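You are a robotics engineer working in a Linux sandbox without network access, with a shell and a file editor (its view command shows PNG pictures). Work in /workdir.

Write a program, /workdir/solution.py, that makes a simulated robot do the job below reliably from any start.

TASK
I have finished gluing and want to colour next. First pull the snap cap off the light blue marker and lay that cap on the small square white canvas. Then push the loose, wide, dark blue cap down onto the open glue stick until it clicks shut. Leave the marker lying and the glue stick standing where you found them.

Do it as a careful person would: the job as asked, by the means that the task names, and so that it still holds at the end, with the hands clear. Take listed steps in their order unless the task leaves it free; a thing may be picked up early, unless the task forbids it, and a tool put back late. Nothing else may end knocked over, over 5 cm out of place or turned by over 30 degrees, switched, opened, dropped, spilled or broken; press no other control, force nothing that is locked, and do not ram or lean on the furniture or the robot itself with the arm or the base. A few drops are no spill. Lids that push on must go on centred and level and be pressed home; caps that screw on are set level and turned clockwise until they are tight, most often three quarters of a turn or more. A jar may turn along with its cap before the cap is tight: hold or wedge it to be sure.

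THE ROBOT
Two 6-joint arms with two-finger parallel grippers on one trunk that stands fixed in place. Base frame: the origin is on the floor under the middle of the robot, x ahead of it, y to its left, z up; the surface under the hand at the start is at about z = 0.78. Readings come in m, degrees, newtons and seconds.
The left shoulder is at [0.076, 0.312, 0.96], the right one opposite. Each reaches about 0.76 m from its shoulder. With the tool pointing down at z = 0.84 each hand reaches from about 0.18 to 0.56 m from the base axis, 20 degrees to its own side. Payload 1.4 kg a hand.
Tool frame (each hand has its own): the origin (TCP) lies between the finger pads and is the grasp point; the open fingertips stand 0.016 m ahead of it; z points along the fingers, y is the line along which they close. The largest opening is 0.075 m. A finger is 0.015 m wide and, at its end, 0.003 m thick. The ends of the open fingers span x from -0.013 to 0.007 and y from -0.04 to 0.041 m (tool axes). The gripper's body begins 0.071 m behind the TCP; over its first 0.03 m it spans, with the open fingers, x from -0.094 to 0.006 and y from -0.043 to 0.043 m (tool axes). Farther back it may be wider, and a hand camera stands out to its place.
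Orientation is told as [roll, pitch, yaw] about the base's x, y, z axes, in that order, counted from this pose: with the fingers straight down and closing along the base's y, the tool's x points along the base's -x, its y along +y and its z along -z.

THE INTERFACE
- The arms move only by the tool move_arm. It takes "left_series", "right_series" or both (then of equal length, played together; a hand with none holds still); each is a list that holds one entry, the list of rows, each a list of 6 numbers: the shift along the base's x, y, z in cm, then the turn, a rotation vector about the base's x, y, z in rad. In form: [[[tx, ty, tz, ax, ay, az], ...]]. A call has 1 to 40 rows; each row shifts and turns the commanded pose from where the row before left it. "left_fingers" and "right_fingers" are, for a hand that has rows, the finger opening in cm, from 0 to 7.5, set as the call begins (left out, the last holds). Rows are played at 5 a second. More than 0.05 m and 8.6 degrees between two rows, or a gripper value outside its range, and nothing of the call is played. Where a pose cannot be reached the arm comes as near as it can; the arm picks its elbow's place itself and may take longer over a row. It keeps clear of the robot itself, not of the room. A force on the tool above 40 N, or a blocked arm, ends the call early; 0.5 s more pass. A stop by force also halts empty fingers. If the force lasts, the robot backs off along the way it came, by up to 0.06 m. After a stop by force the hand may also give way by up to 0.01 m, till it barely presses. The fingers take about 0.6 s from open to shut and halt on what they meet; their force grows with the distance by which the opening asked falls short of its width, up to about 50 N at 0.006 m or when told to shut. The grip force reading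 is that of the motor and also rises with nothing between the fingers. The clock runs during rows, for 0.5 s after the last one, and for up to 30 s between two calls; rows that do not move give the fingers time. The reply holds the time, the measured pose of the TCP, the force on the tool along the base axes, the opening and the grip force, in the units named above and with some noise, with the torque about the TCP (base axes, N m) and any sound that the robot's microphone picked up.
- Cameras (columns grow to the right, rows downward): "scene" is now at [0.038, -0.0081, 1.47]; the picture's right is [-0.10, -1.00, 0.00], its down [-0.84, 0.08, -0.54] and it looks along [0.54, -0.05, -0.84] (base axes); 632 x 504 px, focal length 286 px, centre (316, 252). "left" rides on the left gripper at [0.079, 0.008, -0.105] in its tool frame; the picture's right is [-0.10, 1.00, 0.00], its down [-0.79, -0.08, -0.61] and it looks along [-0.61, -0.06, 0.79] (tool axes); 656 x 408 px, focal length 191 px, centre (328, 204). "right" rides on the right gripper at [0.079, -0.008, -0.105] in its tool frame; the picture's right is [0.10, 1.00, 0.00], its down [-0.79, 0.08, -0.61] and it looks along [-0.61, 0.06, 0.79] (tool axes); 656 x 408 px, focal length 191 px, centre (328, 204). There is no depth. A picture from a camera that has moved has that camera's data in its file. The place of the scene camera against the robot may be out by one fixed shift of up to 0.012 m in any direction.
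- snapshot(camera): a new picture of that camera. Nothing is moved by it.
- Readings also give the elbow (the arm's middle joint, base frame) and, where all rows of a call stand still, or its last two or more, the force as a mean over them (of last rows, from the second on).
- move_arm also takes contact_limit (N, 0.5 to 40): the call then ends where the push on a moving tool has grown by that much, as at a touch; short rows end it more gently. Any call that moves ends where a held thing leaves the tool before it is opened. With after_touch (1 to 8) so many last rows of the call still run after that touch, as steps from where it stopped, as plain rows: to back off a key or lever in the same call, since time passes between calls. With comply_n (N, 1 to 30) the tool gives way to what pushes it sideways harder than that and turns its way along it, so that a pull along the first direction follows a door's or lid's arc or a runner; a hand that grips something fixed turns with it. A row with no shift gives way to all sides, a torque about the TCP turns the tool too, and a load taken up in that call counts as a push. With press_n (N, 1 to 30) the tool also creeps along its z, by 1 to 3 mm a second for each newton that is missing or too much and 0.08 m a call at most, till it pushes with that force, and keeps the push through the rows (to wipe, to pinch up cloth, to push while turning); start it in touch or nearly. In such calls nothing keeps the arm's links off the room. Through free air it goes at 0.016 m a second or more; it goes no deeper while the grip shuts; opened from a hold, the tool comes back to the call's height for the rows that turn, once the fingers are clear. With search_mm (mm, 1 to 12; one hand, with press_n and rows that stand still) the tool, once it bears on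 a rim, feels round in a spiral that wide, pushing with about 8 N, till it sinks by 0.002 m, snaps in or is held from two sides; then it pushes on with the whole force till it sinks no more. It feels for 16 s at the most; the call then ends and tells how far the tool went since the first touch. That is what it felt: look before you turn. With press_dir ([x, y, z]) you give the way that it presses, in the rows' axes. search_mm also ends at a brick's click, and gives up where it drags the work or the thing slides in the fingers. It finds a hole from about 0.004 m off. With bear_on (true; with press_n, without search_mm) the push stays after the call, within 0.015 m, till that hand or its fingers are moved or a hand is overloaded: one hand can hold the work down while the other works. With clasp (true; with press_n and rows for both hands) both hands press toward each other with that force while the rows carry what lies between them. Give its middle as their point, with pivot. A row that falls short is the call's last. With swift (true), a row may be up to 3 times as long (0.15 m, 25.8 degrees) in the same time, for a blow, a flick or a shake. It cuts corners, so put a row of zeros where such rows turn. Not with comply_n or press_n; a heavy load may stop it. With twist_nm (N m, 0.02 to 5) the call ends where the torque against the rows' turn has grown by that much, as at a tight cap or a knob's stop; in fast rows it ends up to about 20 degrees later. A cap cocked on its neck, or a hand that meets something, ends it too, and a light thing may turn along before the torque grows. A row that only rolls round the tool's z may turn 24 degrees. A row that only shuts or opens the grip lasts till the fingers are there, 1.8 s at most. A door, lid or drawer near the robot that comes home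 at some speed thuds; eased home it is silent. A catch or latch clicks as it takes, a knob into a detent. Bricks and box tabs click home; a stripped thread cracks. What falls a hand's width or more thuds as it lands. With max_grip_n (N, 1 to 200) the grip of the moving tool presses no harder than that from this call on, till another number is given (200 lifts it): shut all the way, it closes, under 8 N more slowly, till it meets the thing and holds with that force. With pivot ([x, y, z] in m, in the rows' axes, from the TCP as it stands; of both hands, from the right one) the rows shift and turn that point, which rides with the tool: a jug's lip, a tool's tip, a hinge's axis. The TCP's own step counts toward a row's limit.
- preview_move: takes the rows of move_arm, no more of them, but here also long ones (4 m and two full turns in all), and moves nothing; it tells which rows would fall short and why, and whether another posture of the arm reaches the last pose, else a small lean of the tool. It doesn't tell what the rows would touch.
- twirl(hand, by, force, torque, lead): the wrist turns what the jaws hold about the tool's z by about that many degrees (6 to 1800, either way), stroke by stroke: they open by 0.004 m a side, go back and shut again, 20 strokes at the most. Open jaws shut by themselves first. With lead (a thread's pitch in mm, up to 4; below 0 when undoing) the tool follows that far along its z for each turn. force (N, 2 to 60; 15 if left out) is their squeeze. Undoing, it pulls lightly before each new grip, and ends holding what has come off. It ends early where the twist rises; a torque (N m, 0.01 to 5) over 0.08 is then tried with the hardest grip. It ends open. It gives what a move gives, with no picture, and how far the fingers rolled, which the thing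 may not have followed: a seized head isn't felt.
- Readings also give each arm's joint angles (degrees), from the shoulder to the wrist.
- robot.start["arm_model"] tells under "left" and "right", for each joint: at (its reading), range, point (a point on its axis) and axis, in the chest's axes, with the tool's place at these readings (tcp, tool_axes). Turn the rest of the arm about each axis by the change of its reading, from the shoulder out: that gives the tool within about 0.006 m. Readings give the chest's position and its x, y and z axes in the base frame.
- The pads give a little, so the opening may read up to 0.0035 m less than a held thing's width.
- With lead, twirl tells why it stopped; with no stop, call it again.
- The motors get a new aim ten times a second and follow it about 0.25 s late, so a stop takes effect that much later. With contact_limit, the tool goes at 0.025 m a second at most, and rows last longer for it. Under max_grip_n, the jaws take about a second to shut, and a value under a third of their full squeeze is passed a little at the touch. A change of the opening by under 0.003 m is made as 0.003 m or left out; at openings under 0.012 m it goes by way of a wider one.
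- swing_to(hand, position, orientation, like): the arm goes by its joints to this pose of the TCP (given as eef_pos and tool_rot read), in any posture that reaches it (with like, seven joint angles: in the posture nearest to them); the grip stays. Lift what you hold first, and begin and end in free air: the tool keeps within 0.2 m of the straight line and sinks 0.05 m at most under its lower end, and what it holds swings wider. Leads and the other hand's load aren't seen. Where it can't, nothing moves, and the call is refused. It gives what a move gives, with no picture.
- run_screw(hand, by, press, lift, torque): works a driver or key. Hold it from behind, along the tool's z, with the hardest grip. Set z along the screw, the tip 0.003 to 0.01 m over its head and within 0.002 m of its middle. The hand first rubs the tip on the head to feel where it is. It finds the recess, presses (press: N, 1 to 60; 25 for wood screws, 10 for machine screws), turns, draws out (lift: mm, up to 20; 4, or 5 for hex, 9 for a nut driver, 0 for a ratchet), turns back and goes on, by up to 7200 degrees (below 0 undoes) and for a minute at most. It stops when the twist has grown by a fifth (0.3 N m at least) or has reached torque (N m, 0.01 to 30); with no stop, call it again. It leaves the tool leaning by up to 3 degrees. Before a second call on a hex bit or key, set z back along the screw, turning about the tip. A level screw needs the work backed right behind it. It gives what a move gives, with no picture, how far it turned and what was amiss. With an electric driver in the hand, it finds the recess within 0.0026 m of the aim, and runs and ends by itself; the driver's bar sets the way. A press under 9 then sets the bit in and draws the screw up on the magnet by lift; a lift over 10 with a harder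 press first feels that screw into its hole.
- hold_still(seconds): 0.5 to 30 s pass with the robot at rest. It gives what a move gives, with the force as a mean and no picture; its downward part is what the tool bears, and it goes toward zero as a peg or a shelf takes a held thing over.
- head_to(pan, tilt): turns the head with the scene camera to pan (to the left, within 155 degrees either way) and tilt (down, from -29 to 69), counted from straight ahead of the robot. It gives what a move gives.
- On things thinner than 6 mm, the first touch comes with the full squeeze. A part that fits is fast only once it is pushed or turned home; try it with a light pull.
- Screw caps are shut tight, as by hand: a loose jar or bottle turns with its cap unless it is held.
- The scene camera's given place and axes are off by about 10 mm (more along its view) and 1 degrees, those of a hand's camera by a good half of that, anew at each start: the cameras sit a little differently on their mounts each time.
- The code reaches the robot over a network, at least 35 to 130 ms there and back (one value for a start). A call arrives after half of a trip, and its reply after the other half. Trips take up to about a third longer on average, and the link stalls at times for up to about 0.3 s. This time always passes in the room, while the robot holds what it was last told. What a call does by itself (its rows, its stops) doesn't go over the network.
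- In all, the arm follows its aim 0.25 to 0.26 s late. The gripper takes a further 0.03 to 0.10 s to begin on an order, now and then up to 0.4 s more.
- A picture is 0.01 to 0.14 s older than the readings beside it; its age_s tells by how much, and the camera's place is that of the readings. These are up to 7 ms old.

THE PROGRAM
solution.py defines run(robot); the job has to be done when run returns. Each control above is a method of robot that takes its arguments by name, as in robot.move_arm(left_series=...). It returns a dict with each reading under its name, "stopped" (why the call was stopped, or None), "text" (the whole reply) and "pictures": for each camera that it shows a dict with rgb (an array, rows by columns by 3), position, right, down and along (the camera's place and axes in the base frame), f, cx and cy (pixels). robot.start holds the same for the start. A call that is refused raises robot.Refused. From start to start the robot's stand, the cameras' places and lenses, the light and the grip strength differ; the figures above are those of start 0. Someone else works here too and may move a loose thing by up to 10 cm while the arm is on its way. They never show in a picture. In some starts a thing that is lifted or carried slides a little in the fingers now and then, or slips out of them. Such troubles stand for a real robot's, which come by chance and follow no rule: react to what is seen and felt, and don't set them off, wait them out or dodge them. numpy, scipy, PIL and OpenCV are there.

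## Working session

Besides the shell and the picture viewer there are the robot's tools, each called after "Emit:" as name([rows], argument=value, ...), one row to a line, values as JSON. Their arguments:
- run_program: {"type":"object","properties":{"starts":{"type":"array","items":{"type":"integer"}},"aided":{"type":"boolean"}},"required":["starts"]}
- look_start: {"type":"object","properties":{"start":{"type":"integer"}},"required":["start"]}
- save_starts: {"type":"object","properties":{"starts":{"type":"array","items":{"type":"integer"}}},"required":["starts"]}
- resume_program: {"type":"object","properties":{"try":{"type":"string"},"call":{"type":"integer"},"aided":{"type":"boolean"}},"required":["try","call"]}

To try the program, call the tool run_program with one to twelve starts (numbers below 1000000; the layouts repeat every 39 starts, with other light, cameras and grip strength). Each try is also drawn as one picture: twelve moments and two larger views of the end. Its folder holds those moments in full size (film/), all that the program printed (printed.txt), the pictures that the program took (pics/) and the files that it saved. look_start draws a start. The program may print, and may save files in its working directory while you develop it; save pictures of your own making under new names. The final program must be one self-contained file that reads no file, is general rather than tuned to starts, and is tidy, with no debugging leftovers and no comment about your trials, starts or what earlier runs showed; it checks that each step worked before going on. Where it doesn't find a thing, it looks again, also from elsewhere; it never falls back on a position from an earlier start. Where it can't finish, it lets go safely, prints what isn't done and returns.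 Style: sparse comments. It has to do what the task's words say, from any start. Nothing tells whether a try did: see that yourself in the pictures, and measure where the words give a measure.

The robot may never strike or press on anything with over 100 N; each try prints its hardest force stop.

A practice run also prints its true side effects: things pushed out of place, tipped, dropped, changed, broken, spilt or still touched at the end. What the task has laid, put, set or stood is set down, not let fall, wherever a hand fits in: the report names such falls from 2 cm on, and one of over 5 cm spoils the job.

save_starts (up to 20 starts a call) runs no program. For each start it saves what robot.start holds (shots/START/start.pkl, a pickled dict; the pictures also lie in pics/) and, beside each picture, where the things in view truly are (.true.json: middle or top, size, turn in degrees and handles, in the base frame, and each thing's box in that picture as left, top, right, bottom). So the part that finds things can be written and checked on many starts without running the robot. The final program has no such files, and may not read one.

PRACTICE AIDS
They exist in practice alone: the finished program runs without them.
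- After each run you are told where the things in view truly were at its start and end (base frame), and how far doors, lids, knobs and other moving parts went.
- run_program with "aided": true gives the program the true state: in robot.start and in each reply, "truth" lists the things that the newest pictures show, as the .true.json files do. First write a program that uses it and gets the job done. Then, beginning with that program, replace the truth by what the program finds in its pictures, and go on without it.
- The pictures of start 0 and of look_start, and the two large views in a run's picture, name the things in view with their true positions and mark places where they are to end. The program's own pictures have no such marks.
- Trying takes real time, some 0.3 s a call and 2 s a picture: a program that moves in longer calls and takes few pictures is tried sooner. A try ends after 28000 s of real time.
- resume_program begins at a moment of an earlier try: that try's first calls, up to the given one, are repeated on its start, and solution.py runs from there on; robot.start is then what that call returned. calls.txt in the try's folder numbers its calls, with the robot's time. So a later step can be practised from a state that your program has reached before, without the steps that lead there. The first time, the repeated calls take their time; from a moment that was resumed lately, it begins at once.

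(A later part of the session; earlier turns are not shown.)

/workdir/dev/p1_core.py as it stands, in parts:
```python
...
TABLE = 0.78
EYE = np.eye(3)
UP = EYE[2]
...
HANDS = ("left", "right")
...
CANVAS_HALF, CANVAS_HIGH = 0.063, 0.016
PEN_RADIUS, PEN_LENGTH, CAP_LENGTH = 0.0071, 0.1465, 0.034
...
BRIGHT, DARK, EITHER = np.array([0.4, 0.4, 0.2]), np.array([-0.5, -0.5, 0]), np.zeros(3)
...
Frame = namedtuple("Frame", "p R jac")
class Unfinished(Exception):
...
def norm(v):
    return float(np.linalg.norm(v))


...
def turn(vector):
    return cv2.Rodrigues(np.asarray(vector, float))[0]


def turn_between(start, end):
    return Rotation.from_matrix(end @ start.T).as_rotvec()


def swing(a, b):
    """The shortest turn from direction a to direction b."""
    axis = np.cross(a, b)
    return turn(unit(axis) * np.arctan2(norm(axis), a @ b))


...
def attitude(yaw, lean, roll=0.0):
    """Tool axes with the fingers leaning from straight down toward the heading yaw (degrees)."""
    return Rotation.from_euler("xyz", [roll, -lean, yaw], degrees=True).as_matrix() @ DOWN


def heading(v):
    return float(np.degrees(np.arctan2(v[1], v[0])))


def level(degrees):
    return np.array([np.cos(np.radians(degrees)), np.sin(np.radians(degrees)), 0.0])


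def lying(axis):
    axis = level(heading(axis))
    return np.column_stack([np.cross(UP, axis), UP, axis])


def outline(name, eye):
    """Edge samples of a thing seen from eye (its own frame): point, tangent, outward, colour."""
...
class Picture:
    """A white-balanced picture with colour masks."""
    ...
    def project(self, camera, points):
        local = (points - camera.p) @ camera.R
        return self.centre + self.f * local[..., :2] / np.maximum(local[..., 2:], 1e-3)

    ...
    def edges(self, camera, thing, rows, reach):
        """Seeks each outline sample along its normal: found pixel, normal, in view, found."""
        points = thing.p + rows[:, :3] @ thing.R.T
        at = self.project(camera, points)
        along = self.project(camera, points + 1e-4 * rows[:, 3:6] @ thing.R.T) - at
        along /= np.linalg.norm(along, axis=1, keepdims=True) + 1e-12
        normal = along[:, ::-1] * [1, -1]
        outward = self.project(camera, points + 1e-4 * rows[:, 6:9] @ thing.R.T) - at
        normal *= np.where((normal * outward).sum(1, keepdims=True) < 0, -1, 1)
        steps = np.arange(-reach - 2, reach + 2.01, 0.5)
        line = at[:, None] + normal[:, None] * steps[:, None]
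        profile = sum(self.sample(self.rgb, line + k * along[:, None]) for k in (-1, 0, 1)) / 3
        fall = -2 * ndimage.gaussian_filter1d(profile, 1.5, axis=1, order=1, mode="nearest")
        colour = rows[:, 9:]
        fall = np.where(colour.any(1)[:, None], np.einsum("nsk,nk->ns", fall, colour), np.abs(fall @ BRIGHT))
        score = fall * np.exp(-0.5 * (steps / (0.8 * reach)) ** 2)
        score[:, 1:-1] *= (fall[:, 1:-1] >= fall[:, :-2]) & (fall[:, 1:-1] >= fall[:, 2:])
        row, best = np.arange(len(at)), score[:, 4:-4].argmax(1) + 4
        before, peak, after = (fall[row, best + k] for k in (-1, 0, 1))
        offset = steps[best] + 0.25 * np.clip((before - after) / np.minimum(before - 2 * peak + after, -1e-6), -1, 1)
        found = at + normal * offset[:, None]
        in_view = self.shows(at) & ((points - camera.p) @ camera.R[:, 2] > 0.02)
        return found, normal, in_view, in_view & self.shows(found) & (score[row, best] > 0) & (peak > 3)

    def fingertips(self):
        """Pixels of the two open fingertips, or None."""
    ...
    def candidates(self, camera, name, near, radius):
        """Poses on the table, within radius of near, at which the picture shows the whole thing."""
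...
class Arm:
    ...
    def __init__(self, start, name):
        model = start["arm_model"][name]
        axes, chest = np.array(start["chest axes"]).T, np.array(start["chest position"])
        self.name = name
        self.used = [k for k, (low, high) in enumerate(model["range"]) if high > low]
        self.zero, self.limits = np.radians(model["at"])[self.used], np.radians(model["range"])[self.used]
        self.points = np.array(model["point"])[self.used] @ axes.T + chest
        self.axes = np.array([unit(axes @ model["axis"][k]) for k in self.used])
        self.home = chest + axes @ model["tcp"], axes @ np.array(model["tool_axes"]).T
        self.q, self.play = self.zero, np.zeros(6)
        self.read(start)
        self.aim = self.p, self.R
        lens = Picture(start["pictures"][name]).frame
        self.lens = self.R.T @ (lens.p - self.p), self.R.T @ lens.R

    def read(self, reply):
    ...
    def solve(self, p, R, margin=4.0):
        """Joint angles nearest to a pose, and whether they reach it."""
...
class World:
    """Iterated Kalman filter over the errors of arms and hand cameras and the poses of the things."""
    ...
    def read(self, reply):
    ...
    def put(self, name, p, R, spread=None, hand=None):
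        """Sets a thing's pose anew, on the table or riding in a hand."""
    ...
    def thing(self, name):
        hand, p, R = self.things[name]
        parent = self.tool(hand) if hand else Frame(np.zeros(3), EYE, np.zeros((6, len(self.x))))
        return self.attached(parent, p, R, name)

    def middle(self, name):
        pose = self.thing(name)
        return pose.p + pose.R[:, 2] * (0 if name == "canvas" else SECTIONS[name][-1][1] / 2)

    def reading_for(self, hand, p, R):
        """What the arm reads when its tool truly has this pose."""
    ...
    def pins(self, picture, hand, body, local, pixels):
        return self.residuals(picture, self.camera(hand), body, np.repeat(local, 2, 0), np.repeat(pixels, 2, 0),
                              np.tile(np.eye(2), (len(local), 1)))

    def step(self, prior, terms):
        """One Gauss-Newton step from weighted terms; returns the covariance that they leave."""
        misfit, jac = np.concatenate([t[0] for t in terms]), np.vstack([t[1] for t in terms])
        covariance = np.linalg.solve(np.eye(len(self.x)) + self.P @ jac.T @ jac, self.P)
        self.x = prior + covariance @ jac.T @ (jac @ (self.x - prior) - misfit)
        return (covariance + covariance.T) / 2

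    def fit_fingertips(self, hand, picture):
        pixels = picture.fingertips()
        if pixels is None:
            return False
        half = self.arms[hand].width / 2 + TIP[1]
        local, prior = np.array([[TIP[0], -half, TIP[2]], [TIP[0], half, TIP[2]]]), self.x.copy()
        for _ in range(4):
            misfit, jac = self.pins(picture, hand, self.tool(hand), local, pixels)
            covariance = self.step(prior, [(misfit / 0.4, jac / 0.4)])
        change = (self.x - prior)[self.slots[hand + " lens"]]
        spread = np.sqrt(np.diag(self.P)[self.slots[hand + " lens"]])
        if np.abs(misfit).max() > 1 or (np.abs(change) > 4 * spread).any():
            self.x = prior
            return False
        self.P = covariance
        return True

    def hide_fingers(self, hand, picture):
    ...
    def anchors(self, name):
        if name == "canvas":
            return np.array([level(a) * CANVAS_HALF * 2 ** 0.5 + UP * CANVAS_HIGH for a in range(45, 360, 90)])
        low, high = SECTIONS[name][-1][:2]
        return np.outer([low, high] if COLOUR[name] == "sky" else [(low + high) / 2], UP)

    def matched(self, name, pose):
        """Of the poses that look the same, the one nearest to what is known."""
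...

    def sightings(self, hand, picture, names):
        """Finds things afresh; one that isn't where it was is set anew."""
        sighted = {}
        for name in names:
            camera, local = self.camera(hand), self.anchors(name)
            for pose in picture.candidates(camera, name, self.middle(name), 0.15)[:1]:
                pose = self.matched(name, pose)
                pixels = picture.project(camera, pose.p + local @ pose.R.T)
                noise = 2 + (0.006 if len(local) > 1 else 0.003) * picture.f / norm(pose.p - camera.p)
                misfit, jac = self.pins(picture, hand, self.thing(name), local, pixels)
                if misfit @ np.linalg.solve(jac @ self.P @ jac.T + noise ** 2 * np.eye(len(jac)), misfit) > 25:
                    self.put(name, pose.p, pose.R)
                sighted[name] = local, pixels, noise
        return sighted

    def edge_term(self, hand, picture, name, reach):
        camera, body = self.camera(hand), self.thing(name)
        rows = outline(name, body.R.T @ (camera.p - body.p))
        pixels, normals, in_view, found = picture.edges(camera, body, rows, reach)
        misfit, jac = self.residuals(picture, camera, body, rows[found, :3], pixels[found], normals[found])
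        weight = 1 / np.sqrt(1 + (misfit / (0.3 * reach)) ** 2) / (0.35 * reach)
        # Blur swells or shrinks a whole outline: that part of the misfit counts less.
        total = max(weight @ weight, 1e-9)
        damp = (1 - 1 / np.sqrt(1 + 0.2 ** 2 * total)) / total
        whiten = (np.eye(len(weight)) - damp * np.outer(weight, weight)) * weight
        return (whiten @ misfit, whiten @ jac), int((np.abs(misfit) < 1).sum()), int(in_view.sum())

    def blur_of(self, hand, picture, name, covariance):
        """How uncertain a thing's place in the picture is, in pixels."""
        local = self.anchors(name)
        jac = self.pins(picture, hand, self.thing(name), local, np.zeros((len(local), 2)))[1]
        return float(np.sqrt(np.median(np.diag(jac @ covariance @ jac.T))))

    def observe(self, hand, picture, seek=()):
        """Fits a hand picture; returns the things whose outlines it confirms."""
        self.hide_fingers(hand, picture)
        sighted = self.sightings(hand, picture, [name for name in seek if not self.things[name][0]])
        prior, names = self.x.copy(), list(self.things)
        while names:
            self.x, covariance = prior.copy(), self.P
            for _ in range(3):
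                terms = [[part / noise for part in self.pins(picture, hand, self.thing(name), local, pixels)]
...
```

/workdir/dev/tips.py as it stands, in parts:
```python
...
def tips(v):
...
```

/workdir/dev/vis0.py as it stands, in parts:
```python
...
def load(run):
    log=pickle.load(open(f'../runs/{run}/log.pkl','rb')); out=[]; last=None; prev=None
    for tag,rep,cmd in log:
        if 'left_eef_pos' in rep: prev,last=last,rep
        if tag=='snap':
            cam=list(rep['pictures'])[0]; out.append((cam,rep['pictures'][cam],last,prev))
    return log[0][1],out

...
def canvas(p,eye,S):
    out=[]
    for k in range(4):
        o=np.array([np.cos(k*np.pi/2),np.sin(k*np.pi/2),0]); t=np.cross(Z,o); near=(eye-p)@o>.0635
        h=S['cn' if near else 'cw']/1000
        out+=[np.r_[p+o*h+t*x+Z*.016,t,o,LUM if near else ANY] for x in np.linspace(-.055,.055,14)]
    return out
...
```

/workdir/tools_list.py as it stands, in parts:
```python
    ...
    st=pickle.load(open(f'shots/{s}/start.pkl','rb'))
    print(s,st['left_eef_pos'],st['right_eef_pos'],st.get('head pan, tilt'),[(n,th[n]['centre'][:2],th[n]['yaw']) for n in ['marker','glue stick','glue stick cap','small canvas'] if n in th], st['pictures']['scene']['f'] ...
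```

View /workdir/view/a.png

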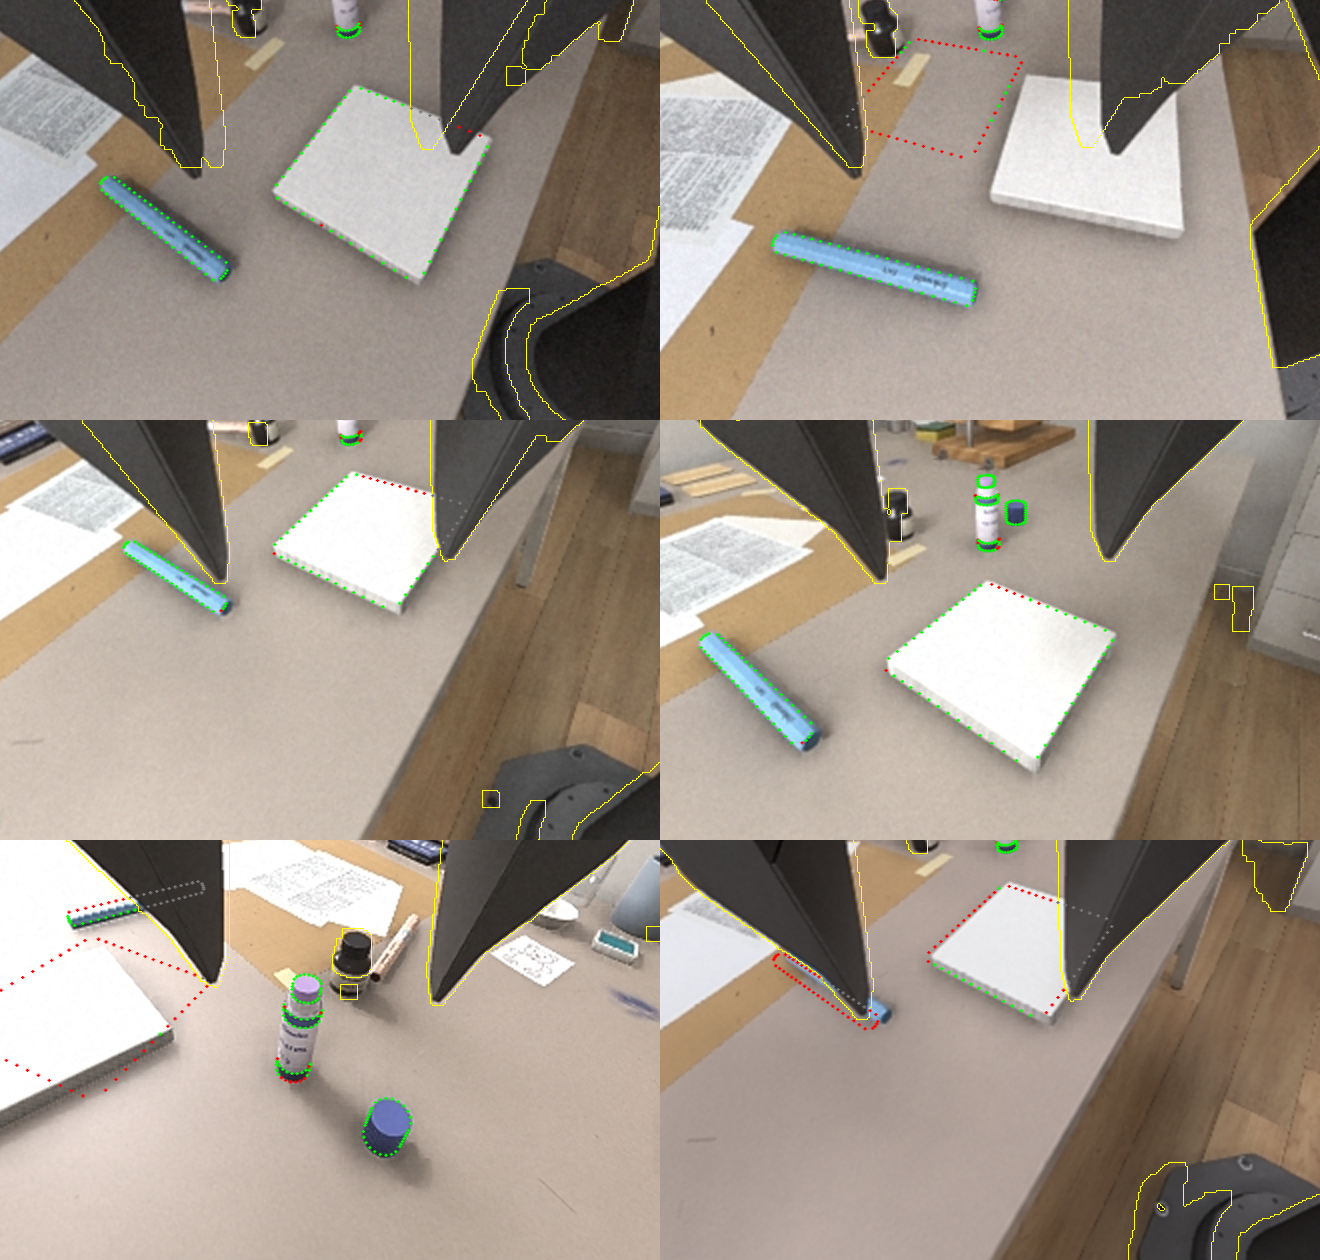

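```bash
cd /workdir/dev; python3 - <<'E'
s=open('p1_core.py').read()
s=s.replace("""        score[:, 1:-1] *= (fall""","""        crease = (colour == BRIGHT).all(1)
        score[crease] = np.where(fall[crease] > 4, 100 - steps, score[crease])
        score[:, 1:-1] *= (fall""")
a=s.index("    def sightings(")
b=s.index("    def edge_term(")
s=s[:a]+'''    def sight(self, hand, picture, name, pose):
        """Pixels that pin a thing found at pose; if it isn't where it was, it is set anew."""
        camera, local = self.camera(hand), self.anchors(name)
        pixels = picture.project(camera, pose.p + local @ pose.R.T)
        noise = 2 + (0.005 if len(local) > 1 else 0.003) * picture.f / norm(pose.p - camera.p)
        misfit, jac = self.pins(picture, hand, self.thing(name), local, pixels)
        if misfit @ np.linalg.solve(jac @ self.P @ jac.T + noise ** 2 * np.eye(len(jac)), misfit) > 6:
            self.put(name, pose.p, pose.R)
        return local, pixels, noise

'''+s[b:]
a=s.index("    def observe(")
s=s[:a]+'''    def fit(self, hand, picture, found):
        """Fits the outlines, leaving out things that disagree; returns the things confirmed."""
        before, names = (self.x.copy(), self.P.copy(), dict(self.things)), list(self.things)
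        while True:
            self.x, self.P, self.things = before[0].copy(), before[1].copy(), dict(before[2])
            pinned = {name: self.sight(hand, picture, name, found[name]) for name in names if name in found}
            prior, covariance = self.x.copy(), self.P
            for _ in range(3 if pinned else 0):
                covariance = self.step(prior, [
                    [part / noise for part in self.pins(picture, hand, self.thing(name), local, pixels)]
                    for name, (local, pixels, noise) in pinned.items()])
            tally, widest = {}, {}
            for reach in (10, 8, 6, 5, 4, 3, 2.5, 2, 2, 2):
                for name in set(names) - set(widest):
                    blur = self.blur_of(hand, picture, name, covariance)
                    if name in pinned or blur < 6:
                        widest[name] = 4 + 2 * blur
                terms = []
                for name in widest:
                    term, *tally[name] = self.edge_term(hand, picture, name, min(reach, widest[name]))
                    terms.append(term)
                covariance = self.step(prior, terms) if terms else covariance
            share = {name: fitting / in_view if fitting >= 14 else 0
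                     for name, (fitting, in_view) in tally.items() if in_view or name in pinned}
            if min(share.values(), default=1) > 0.55:
                self.P = covariance
                return set(share)
            worst = min(share, key=share.get)
            names = [name for name in names if name != worst and share.get(name, 1) > 0.1]

    def observe(self, hand, picture, seek=()):
        """Fits a hand picture, searching it for those of seek that aren't where they were."""
        self.hide_fingers(hand, picture)
        before = self.x.copy(), self.P.copy()
        seen, found = self.fit(hand, picture, {}), {}
        camera = self.camera(hand)
        for name in set(seek) - seen:
            for pose in picture.candidates(camera, name, self.middle(name), 0.15)[:1]:
                found[name] = self.matched(name, pose)
        if found:
            self.x, self.P = before
            seen = self.fit(hand, picture, found)
        return seen
'''
s=s.replace("steps = np.arange(-reach - 2, reach + 2.01, 0.5)","steps = np.arange(-round(2 * reach) - 4, round(2 * reach) + 5) / 2")
open('p1_core.py','w').write(s)
E
python3 - <<'E'
from p1_core import *
import pickle
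np.set_printoptions(precision=2, suppress=True, linewidth=170)
for run in ('004_start0','004_start3','004_start5'):
    log=pickle.load(open(f'../runs/{run}/log.pkl','rb')); o={'left':[],'right':[]}
    for tag,rep,cmd in log[1:]:
        if tag!='snap': continue
        cam=list(rep['pictures'])[0]
        if cam!='scene' and len(o[cam])<23:
            t=Picture(rep['pictures'][cam]).fingertips(); o[cam].append(t.ravel() if t is not None else [np.nan]*4)
    for h in o:
        a=np.array(o[h]); m=np.nanmedian(a,0); print(run,h,m,np.isnan(a[:,0]).sum(),np.sort(np.abs(a-m).max(1))[::2])
E
python3 t_est.py
```

```text
004_start0 left [261.24 182.   392.12 170.25] 10 [0.03 0.08 0.12 0.25 0.25 0.25 0.34  nan  nan  nan  nan  nan]
004_start0 right [273.98 175.   374.04 183.75] 9 [0.01 0.03 0.04 0.05 0.12 0.25 0.25  nan  nan  nan  nan  nan]
004_start3 left [264.97 190.12 379.13 179.38] 9 [0.12 0.12 0.12 0.12 0.23 0.38 0.88  nan  nan  nan  nan  nan]
004_start3 right [270.64 178.5  383.78 187.75] 6 [ 0.01  0.04  0.08  0.09  0.25  0.25  0.25  0.35 45.81   nan   nan   nan]
004_start5 left [281.5  181.   388.5  171.75] 5 [ 0.02  0.05  0.1   0.25  0.25  0.25  0.25  0.25 18.76   nan   nan   nan]
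004_start5 right [279.52 176.5  382.74 186.  ] 6 [0.   0.05 0.25 0.25 0.25 0.25 0.25 0.25 0.25  nan  nan  nan]
canvas 1 [16.  0.  0.] marker 1 [17.66  0.42  0.1 ] stick 1 [14.87 -1.44  0.  ] lid 1 [15.41 -1.03  0.  ] 4.381175518035889
   left False ['canvas', 'lid', 'marker', 'stick'] [ -4.31   0.76  -1.09  -0.11  -0.86   0.01 -13.87   8.91  21.85  -0.75   3.33   0.98] 1.0
   left False ['canvas', 'lid', 'marker', 'stick'] [-2.64  0.42  0.62  0.   -0.58  0.08  1.    8.31 -1.62  0.22 -0.27 -0.13] 0.1
   left True ['canvas', 'lid', 'marker', 'stick'] [-1.65  0.2  -1.4  -0.16 -0.44  0.11 -1.17 -1.57 -1.11 -0.41 -0.23  0.46] 0.1
   right False ['lid', 'marker', 'stick'] [ -0.39   0.27   0.89  -0.37  -0.1    0.05 -11.26   6.05  -8.62   2.02  -0.68  -1.69] 1.0
   right False ['canvas', 'lid', 'marker', 'stick'] [-0.45  0.81  1.18 -0.25 -0.01 -0.09  4.14 -6.4   1.16 -0.1  -0.01  0.32] 0.1
   right True ['canvas', 'lid', 'marker', 'stick'] [-0.65  0.84  1.89 -0.29  0.07 -0.12  0.41 -0.4  -0.52  0.06  0.03 -0.1 ] 0.1
[1.4  1.35 1.36 0.25 0.33 0.15 2.81 2.33 3.61 0.36 0.52 0.31] [0.93 0.8  1.5  0.3  0.22 0.08 0.42 0.51 0.55 0.13 0.1  0.08] [array([ 1.3 , -0.13,  0.66]), array([ 0.37, -0.19,  1.17]), array([ 0.25, -0.11,  1.43])]
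canvas 1 [-24.  -4.   0.] marker 1 [-26.12  -3.95   0.1 ] stick 1 [-23.97  -5.22   0.  ] lid 1 [-22.3   -5.98   0.  ] 4.4830405712127686
   left True ['canvas', 'lid', 'marker', 'stick'] [-3.15 -0.94 -2.32  0.09 -0.79  0.09  7.46  2.05  1.39  1.12  2.41  1.21] 1.0
   left True ['canvas', 'lid', 'marker', 'stick'] [-3.52 -0.92 -2.98 -0.05 -0.89  0.17  0.26  0.31 -0.12  0.01 -0.03  0.04] 0.1
   left False ['canvas', 'lid', 'marker', 'stick'] [-4.09 -0.79 -0.52  0.08 -0.86 -0.01  1.45  3.27  1.87 -0.35  0.36 -0.73] 0.1
   right True ['lid', 'stick'] [ 1.27 -0.34  0.09 -0.26  0.    0.27  3.72 -2.04  0.6  -0.83  1.3   0.44] 1.1
   right False ['canvas', 'lid', 'marker', 'stick'] [-0.33 -1.92 -0.23  0.24 -0.19  0.11  0.55  0.28  2.1  -0.73  0.22 -0.14] 0.1
   right False ['canvas', 'marker'] [ 0.    0.    0.    0.    0.    0.   -2.15 -0.94  1.2  -0.05  0.39 -0.29] 0.1
[3.01 2.7  1.92 0.53 0.58 0.33 1.38 0.93 0.93 0.26 0.45 0.26] [1.57 1.22 1.26 0.19 0.42 0.14 0.51 0.72 0.85 0.09 0.18 0.1 ] [array([ 0.97, -0.44,  0.9 ]), array([ 0.59, -0.27,  0.77]), array([ 0.57, -0.07,  0.85])]
canvas 1 [ 6. 10.  0.] marker 1 [ 6.46 14.43  0.1 ] stick 1 [13.58  9.29  0.  ] lid 1 [17.52  6.13  0.  ] 4.265687465667725
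   left True ['lid', 'stick'] [-7.88 -6.48 -4.01 -0.64 -0.42  0.79 -0.26 -1.54 -1.44 -0.99 -0.42 -1.03] 1.0
   left True ['canvas', 'lid', 'marker', 'stick'] [-3.81  0.7  -3.1  -0.32 -0.82  0.18 -0.79 -1.46  0.08 -0.41  0.36  0.07] 1.0
   left False ['canvas', 'lid', 'marker', 'stick'] [-3.48  0.94 -0.36 -0.16 -0.68  0.12  0.16 -0.42 -0.95  0.03 -0.19  0.03] 0.1
   left None ['canvas'] [ 0.    0.    0.    0.    0.    0.   -0.93 -0.22 -0.11  0.    0.11 -0.07] 0.2
   right True ['canvas', 'lid', 'marker', 'stick'] [ 0.68 -0.99  0.65  0.01  0.    0.11 -4.37  0.54 -0.85  1.13 -2.36 -1.48] 0.9
   right True ['canvas', 'lid'] [ 0.    0.    0.    0.    0.    0.   -1.67 -0.62  1.   -0.04 -0.6  -0.27] 0.1
   right True ['canvas', 'lid', 'marker', 'stick'] [-0.76  0.05  0.57 -0.14 -0.18  0.01 -2.06 -0.1   0.11  0.36 -0.66 -0.37] 0.1
[2.52 2.75 1.42 0.42 0.45 0.24 0.97 0.58 0.65 0.27 0.4  0.3 ] [1.58 0.81 1.5  0.19 0.45 0.16 0.75 0.52 0.52 0.13 0.13 0.1 ] [array([ 0.78, -0.06,  0.54]), array([ 0.67, -0.25,  1.05]), array([ 0.54, -0.13,  1.33])]
```

```bash
cd /workdir/dev; cat > p2_job.py <<'E'


class Job:
    def __init__(self, robot):
        self.robot = robot
        self.world = World(robot.start)
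        self.arms = self.world.arms
        self.tips = {hand: [] for hand in HANDS}
        for hand in HANDS:
            self.calibrate(hand, Picture(robot.start["pictures"][hand]))

    def note(self, *words):
        pass

    # Moving

    def steer(self, goals, speed=0.15, rest=1, fingers=None, **options):
        """Leads the arms' aims to read poses, easing in and out."""
        ways = {hand: np.r_[p - self.arms[hand].aim[0], turn_between(self.arms[hand].aim[1], R)]
                for hand, (p, R) in goals.items()}
        length = max(max(norm(way[:3]), 0.25 * norm(way[3:])) for way in ways.values())
        count = int(np.clip(np.ceil(7.5 * length / min(speed, 0.17)), 1, 40 - rest))
        shares = np.diff(1 - np.cos(np.linspace(0, np.pi, count + 1))) / 2
        for hand, way in ways.items():
            rows = np.outer(np.r_[shares, np.zeros(rest)], way * [100, 100, 100, 1, 1, 1])
            options[hand + "_series"] = [rows.tolist()]
            if fingers is not None:
                options[hand + "_fingers"] = 100 * fingers
        reply = self.robot.move_arm(**options)
        self.world.read(reply)
        for hand, goal in goals.items():
            arm = self.arms[hand]
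            arm.aim = (arm.p, arm.R) if reply["stopped"] else goal
        return reply

    def go(self, hand, p, R, **options):
        return self.steer({hand: self.world.reading_for(hand, p, R)}, **options)

    def shift(self, hand, step, spin=np.zeros(3), **options):
        p, R = self.arms[hand].aim
        return self.steer({hand: (p + step, turn(spin) @ R)}, **options)

    def settle(self, hand, p, R, within=0.0015, tries=4):
        """Works off what friction leaves between the tool and a pose."""
        for _ in range(tries):
            tool = self.world.tool(hand)
            miss, spin = p - tool.p, turn_between(tool.R, R)
            if norm(miss) < within and norm(spin) < 10 * within:
                break
            self.shift(hand, 0.8 * miss, 0.7 * spin, speed=0.04)

    def grip(self, hand, width, **options):
        self.shift(hand, np.zeros(3), fingers=width, rest=4, **options)
        return self.arms[hand].width

    def reachable(self, hand, poses):
        return all(self.arms[hand].solve(*self.world.reading_for(hand, p, R))[1] for p, R in poses)

    def travel(self, hand, p, R, **options):
        """Goes to a pose over the top of what stands on the table."""
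        tool, clear = self.world.tool(hand), TABLE + 0.135
        if tool.p[2] < clear - 0.01:
            self.go(hand, np.r_[tool.p[:2], clear], tool.R, rest=0)
        if p[2] < clear - 0.01:
            self.go(hand, np.r_[p[:2], clear], R, rest=0, **options)
        self.go(hand, p, R, **options)

    def park(self, *hands):
        for hand in hands:
            tool = self.world.tool(hand)
            if tool.p[2] < TABLE + 0.125:
                self.go(hand, np.r_[tool.p[:2], TABLE + 0.135], tool.R, rest=0)
        self.steer({hand: (np.array([0.23, 0.36 if hand == "left" else -0.34, 0.99]), attitude(0, 10))
                    for hand in hands}, fingers=0.075)

    # Looking

    def shoot(self, camera):
        return Picture(self.robot.snapshot(camera=camera)["pictures"][camera])

    def calibrate(self, hand, picture):
        """Places a hand's camera by the fingertips, once two pictures agree on them."""
        if self.tips[hand] is None or self.arms[hand].width < 0.073:
            return
        pixels = picture.fingertips()
        if pixels is None:
            return
        for earlier in self.tips[hand]:
            if np.abs(pixels - earlier).max() < 1 and self.world.fit_fingertips(hand, (pixels + earlier) / 2, picture):
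                self.tips[hand] = None
                return
        self.tips[hand].append(pixels)

    def look(self, hand, *seek):
        picture = self.shoot(hand)
        self.calibrate(hand, picture)
        return self.world.observe(hand, picture, seek)

    def overview(self, *names):
        """Finds things with the head's camera."""
        missing = list(names)
        for pan, tilt in ((3, 53), (-20, 58), (25, 58), (0, 40)):
            self.world.read(self.robot.head_to(pan=pan, tilt=tilt))
            picture = self.shoot("scene")
            for name in list(missing):
                for pose in picture.candidates(picture.frame, name, np.array([0.45, 0.05, TABLE]), 0.38)[:1]:
                    if name == "marker" and name not in self.world.things and pose.R[0, 2] < 0:
                        pose = Frame(pose.p + pose.R[:, 2] * PEN_LENGTH, lying(-pose.R[:, 2]), None)
                    self.world.put(name, *self.world.matched(name, pose)[:2])
                    missing.remove(name)
            if not missing:
                return
        raise Unfinished("can't see: " + ", ".join(missing))

    def vantage(self, hand, point, height, swerve=0.0):
        """A pose from which the hand's camera sees a point clear of the fingers."""
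        arm = self.arms[hand]
        for lean in range(8, 50, 6):
            R = attitude(0.7 * heading(point - arm.points[0]) + swerve, lean)
            ray = R @ arm.lens[1] @ [0, -0.46, 1]
            p = point + ray * height / -ray[2] * -1 - R @ arm.lens[0]
            p[2] = max(p[2], TABLE + 0.125)
            if self.reachable(hand, [(p, R)]):
                return p, R
        raise Unfinished("out of reach")

    def survey(self, hand):
        """Lets an arm learn its errors from the canvas."""
        good = 0
        for height, swerve in ((0.24, 0), (0.2, -20), (0.22, 20), (0.27, 0), (0.25, -35)):
            self.travel(hand, *self.vantage(hand, self.world.middle("canvas"), height, swerve), fingers=0.075)
            good += "canvas" in self.look(hand, *self.world.things)
            if good >= 2 and self.tips[hand] is None:
                return
        raise Unfinished("the %s hand can't get its bearings" % hand)

    # The marker

    def pinch(self, point, axis, lean):
        """Tool pose that holds a lying rod at point, the fingertips just above its underside."""
        R = attitude(heading(axis), lean)
        depth = (0.016 * -R[2, 2] + 0.006 * -R[2, 0] - 0.0058) / -R[2, 2]
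        return point - R[:, 2] * depth, R

    def pick_marker(self):
        world = self.world
        for rise, width in ((0.08, 0.075), (0.025, 0.05), (0.008, 0.05), (0, 0.05)):
            marker = world.thing("marker")
            p, R = self.pinch(marker.p + marker.R[:, 2] * 0.02, marker.R[:, 2], 28)
            (self.travel if rise > 0.05 else self.go)("left", p + UP * rise, R, fingers=width, speed=0.15 if rise > 0.05 else 0.05)
            if rise < 0.01:
                self.settle("left", p + UP * rise, R)
            self.look("left", "marker")
        self.grip("left", 0)
        self.look("left")
        marker = world.thing("marker")
        self.home = world.tool("left")
        world.put("marker", marker.p, marker.R, [0.002, 0.002, 0.002, 0.03, 0.03, 1e-3], "left")

    def carry(self, hand, name, local, point, axis):
        """Tool pose that brings a held thing's local point to point and its z along axis."""
        tool, thing = self.world.tool(hand), self.world.thing(name)
        spin = turn(UP * np.radians(heading(axis) - heading(thing.R[:, 2]))) if abs(axis[2]) < 0.5 else EYE
        spin = swing(spin @ thing.R[:, 2], axis) @ spin
        return point + spin @ (tool.p - thing.p - thing.R @ local), spin @ tool.R

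    def uncap(self):
        world = self.world
        self.shift("left", UP * 0.04, speed=0.06)
        self.look("left")
        axis, grasp = level(-90), UP * (PEN_LENGTH - 0.016)
        spot = world.middle("canvas") + UP * (CANVAS_HIGH + PEN_RADIUS + 0.018)
        pose = self.carry("left", "marker", grasp, spot, axis)
        self.go("left", *pose, speed=0.1)
        self.settle("left", *pose)
        self.look("left")
        for rise, width in ((0.07, 0.075), (0.025, 0.05), (0, 0.05)):
            marker = world.thing("marker")
            p, R = self.pinch(marker.p + marker.R @ grasp, -marker.R[:, 2], 30)
            (self.travel if rise > 0.05 else self.go)("right", p + UP * rise, R, fingers=width, speed=0.15 if rise > 0.05 else 0.05)
            if rise < 0.01:
                self.settle("right", p + UP * rise, R)
            self.look("right")
            self.look("left")
        self.grip("right", 0)
        self.shoot("scene")
        marker = world.thing("marker")
        spread = [0.002, 0.002, 0.002, 0.04, 0.04, 1e-3]
        del world.things["marker"]
        world.put("barrel", marker.p, marker.R, spread, "left")
        world.put("cap", marker.p + marker.R[:, 2] * (PEN_LENGTH - CAP_LENGTH), marker.R, spread, "right")
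        for _ in range(7):
            self.shift("right", marker.R[:, 2] * 0.008, speed=0.03)
        self.look("right")
        self.look("left")
        self.shoot("scene")
        self.shift("left", -marker.R[:, 2] * 0.06)
        spot = world.middle("canvas") + UP * (CANVAS_HIGH + PEN_RADIUS)
        pose = self.carry("right", "cap", UP * CAP_LENGTH / 2, spot, marker.R[:, 2] * [1, 1, 0])
        for rise in (0.012, 0):
            self.go("right", pose[0] + UP * rise, pose[1], speed=0.05)
            self.settle("right", pose[0] + UP * rise, pose[1])
            self.look("right")
        self.grip("right", 0.035)
        cap = world.thing("cap")
        world.put("cap", cap.p, cap.R, spread)
        self.shift("right", UP * 0.06, speed=0.08)
        self.look("right")
        self.park("right")
        for rise in (0.035, 0.01, 0):
            self.go("left", self.home.p + UP * rise, self.home.R, speed=0.1 if rise > 0.02 else 0.04)
        self.settle("left", *self.home[:2])
        self.look("left")
        self.grip("left", 0.035)
        barrel = world.thing("barrel")
        world.put("barrel", barrel.p, barrel.R, spread)
        self.shift("left", UP * 0.08, speed=0.08)
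        self.look("left")
        self.park("left")

    def work(self):
        self.park(*HANDS)
        self.overview("canvas", "marker", "stick", "lid")
        self.survey("right")
        self.park("right")
        self.survey("left")
        self.pick_marker()
        self.uncap()
        self.shoot("scene")


def run(robot):
    Job(robot).work()
E
python3 - <<'E'
s=open('p1_core.py').read()
s=s.replace('''    def fit_fingertips(self, hand, picture):
        pixels = picture.fingertips()
        if pixels is None:
            return False
''','''    def fit_fingertips(self, hand, pixels, picture):
''')
open('p1_core.py','w').write(s)
E
cat > p9_dev.py <<'E'


# ---- dev only
import pickle, sys, traceback, os
np.set_printoptions(precision=1, suppress=True, linewidth=220, floatmode='fixed')
LOG = []
def dlog(*a): LOG.append(' '.join(str(x) for x in a))
class Recorder:
    def __init__(s, robot):
        s._r = robot; s.start = robot.start; s.Refused = robot.Refused; s.calls = []; s.job = None
    def __getattr__(s, name):
        def f(**kw):
            try: rep = getattr(s._r, name)(**kw)
            except s.Refused as e:
                s.calls.append((name, kw, ('refused', str(e)))); dlog(len(s.calls), name, 'REFUSED', e); raise
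            s.calls.append((name, kw, rep)); return rep
        return f
def caller():
    return '<'.join(f.name for f in traceback.extract_stack()[::-1] if f.name not in ('caller','steer','go','shift','look','run','<module>','work','wrap','main','_run','grip','note','shoot'))[:34]
KNOWN = ('t','stopped','text','pictures','truth','chest position','chest axes','head pan, tilt')
class DevJob(Job):
    def __init__(s, robot):
        s.tiles = {}; super().__init__(robot)
    def note(s, *w): dlog('   #', *w)
    def steer(s, goals, **kw):
        rep = super().steer(goals, **kw)
        extra = [l for l in rep['text'].split('\n') if not l.startswith(('left_','right_','t:','chest','head pan','left joints allow','right joints allow'))]
        for h, g in goals.items():
            a = s.arms[h]
            dlog(len(s.robot.calls), 't%.0f' % rep['t'], caller(), h[0], 'tcp', s.world.tool(h).p * 1000, 'lag', (a.p - g[0]) * 1000, 'F', a.force, 'w%.1f' % (a.width * 1000), 'g%.0f' % rep[h + '_grasp_force'], rep['stopped'] or '', *extra)
        return rep
    def shoot(s, cam):
        s.pic = super().shoot(cam); s.raw = s.robot.calls[-1][2]['pictures'][cam]['rgb']; return s.pic
    def look(s, hand, *seek):
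        a = s.world.tool(hand); seen = super().look(hand, *seek); b = s.world.tool(hand); n = len(s.robot.calls)
        tr = s.robot.calls[-1][2].get('truth')
        dlog(n, 'look', hand[0], sorted(seen), 'dtool', (b.p - a.p) * 1000, np.degrees(turn_between(a.R, b.R)), *[f"{k}{'@'+v[0][0] if v[0] else ''}{s.world.middle(k)*1000}" for k, v in s.world.things.items() if k in seek[:1] or v[0]])
        if tr: dlog('      truth', *[f"{t['name']}{t['centre']}{t['tilt']}" for t in tr if t['name'].startswith(('marker', 'glue')) and t['centre'][0] < .66 and t['yaw'] != -73])
        os.makedirs('ov', exist_ok=True)
        cv2.imwrite(f'ov/{n:03d}.jpg', overlay(s.world, hand, s.pic, s.raw)[..., ::-1], [cv2.IMWRITE_JPEG_QUALITY, 92])
        return seen
def overlay(w, hand, pic, raw, z=2):
    o = cv2.resize(raw, None, fx=z, fy=z, interpolation=cv2.INTER_CUBIC); cam = w.camera(hand)
    for n in w.things:
        b = w.thing(n); rows = outline(n, b.R.T @ (cam.p - b.p)); X = b.p + rows[:, :3] @ b.R.T; u = pic.project(cam, X)
        px, nn, iv, ok = pic.edges(cam, b, rows, 2); good = ok & (np.abs(((u - px) * nn).sum(1)) < 1)
        for x, g, v in zip(u, good, iv):
            if np.abs(x).max() < 2000: cv2.circle(o, tuple(np.round((x * z + (z - 1) / 2) * 8).astype(int)), 7, (0, 255, 0) if g else (255, 0, 0) if v else (200, 200, 0), -1, cv2.LINE_AA, 3)
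    return np.ascontiguousarray(o[::-1, ::-1])
_run = run
def run(robot):
    global Job
    rec = Recorder(robot); Job = DevJob
    try: _run(rec)
    except Exception: dlog(traceback.format_exc()); print(traceback.format_exc()[-600:])
    finally:
        open('log.txt', 'w').write('\n'.join(LOG) + '\n')
        if not os.environ.get('REPLAY'): pickle.dump((robot.start, rec.calls), open('calls.pkl', 'wb'))
E
cat > mk.sh <<'E'
#!/bin/bash
cd /workdir/dev
if [ "$1" = final ]; then cat p1_core.py p2_job.py > ../solution.py; else cat p1_core.py p2_job.py $1 p9_dev.py > ../solution.py; fi
python3 -m py_compile ../solution.py; rm -rf ../__pycache__
E
cat > ov.py <<'E'
import sys,glob
from PIL import Image, ImageDraw
run=sorted(glob.glob('/workdir/runs/'+sys.argv[1]+'*'))[-1] if not sys.argv[1].startswith('/') else sys.argv[1]; box=(440,300,880,620); ims=[]; cols=3
for a in sys.argv[2:]:
    if ',' in a: box=tuple(map(int,a.split(','))); cols=max(1,1330//(box[2]-box[0])); continue
    m=Image.open(f'{run}/ov/{int(a):03d}.jpg').crop(box); ImageDraw.Draw(m).text((3,3),a,fill=(255,255,0)); ims.append(m)
W,H=ims[0].size; cols=min(cols,len(ims)); o=Image.new('RGB',(cols*W,-(-len(ims)//cols)*H))
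for i,m in enumerate(ims): o.paste(m,((i%cols)*W,(i//cols)*H))
o.save('/workdir/view/a.png')
E
chmod +x mk.sh; ./mk.sh
```

```text
(no output)
```

Emit:
run_program(starts=[3], aided=true)

```text
start 3: the program ran to its end; ended at 128 s after 88 calls; force stops 0; side effects: none; picture: runs/005_start3/film.png
truly, at the start (base frame, m): marker middle [0.516, 0.2, 0.787], turned -90.0 degrees; glue stick middle [0.51, -0.07, 0.823], turned -90.0 degrees; small canvas middle [0.39, 0.07, 0.788], turned -90.0 degrees; glue stick cap middle [0.52, -0.15, 0.793], turned -90.0 degrees; ink bottle cap middle [0.618, -0.028, 0.829], turned -140.0 degrees; ink bottle middle [0.618, -0.028, 0.806], turned -140.0 degrees
truly, at the end (base frame, m): marker middle [0.518, 0.201, 0.787], turned -90.0 degrees; glue stick middle [0.51, -0.07, 0.823], turned -90.0 degrees; marker cap middle [0.392, 0.071, 0.803], turned 179.0 degrees; small canvas middle [0.389, 0.07, 0.788], turned -90.0 degrees; glue stick cap middle [0.52, -0.15, 0.793], turned -90.0 degrees
```

```bash
cd /workdir; ls; ls dev runs; wc -l dev/*.py
```

```text
dev
pics
runs
shots
solution.py
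start0
tools_list.py
view
dev:
an.py
an2.py
bot0.py
crop.py
draw.py
exp1.py
exp2.py
gt.pkl
gt.py
lib0.py
mk.sh
mont.py
ov.py
p1_core.py
p2_job.py
p9_dev.py
t_est.py
tips.py
truepose.py
vis0.py

runs:
003_start1
004_start0
004_start3
004_start5
005_start3
   26 dev/an.py
   27 dev/an2.py
   23 dev/bot0.py
   11 dev/crop.py
   16 dev/draw.py
   43 dev/exp1.py
   26 dev/exp2.py
   54 dev/gt.py
   47 dev/lib0.py
    9 dev/mont.py
    9 dev/ov.py
  568 dev/p1_core.py
  233 dev/p2_job.py
   58 dev/p9_dev.py
   29 dev/t_est.py
   26 dev/tips.py
   14 dev/truepose.py
   91 dev/vis0.py
 1310 total
```

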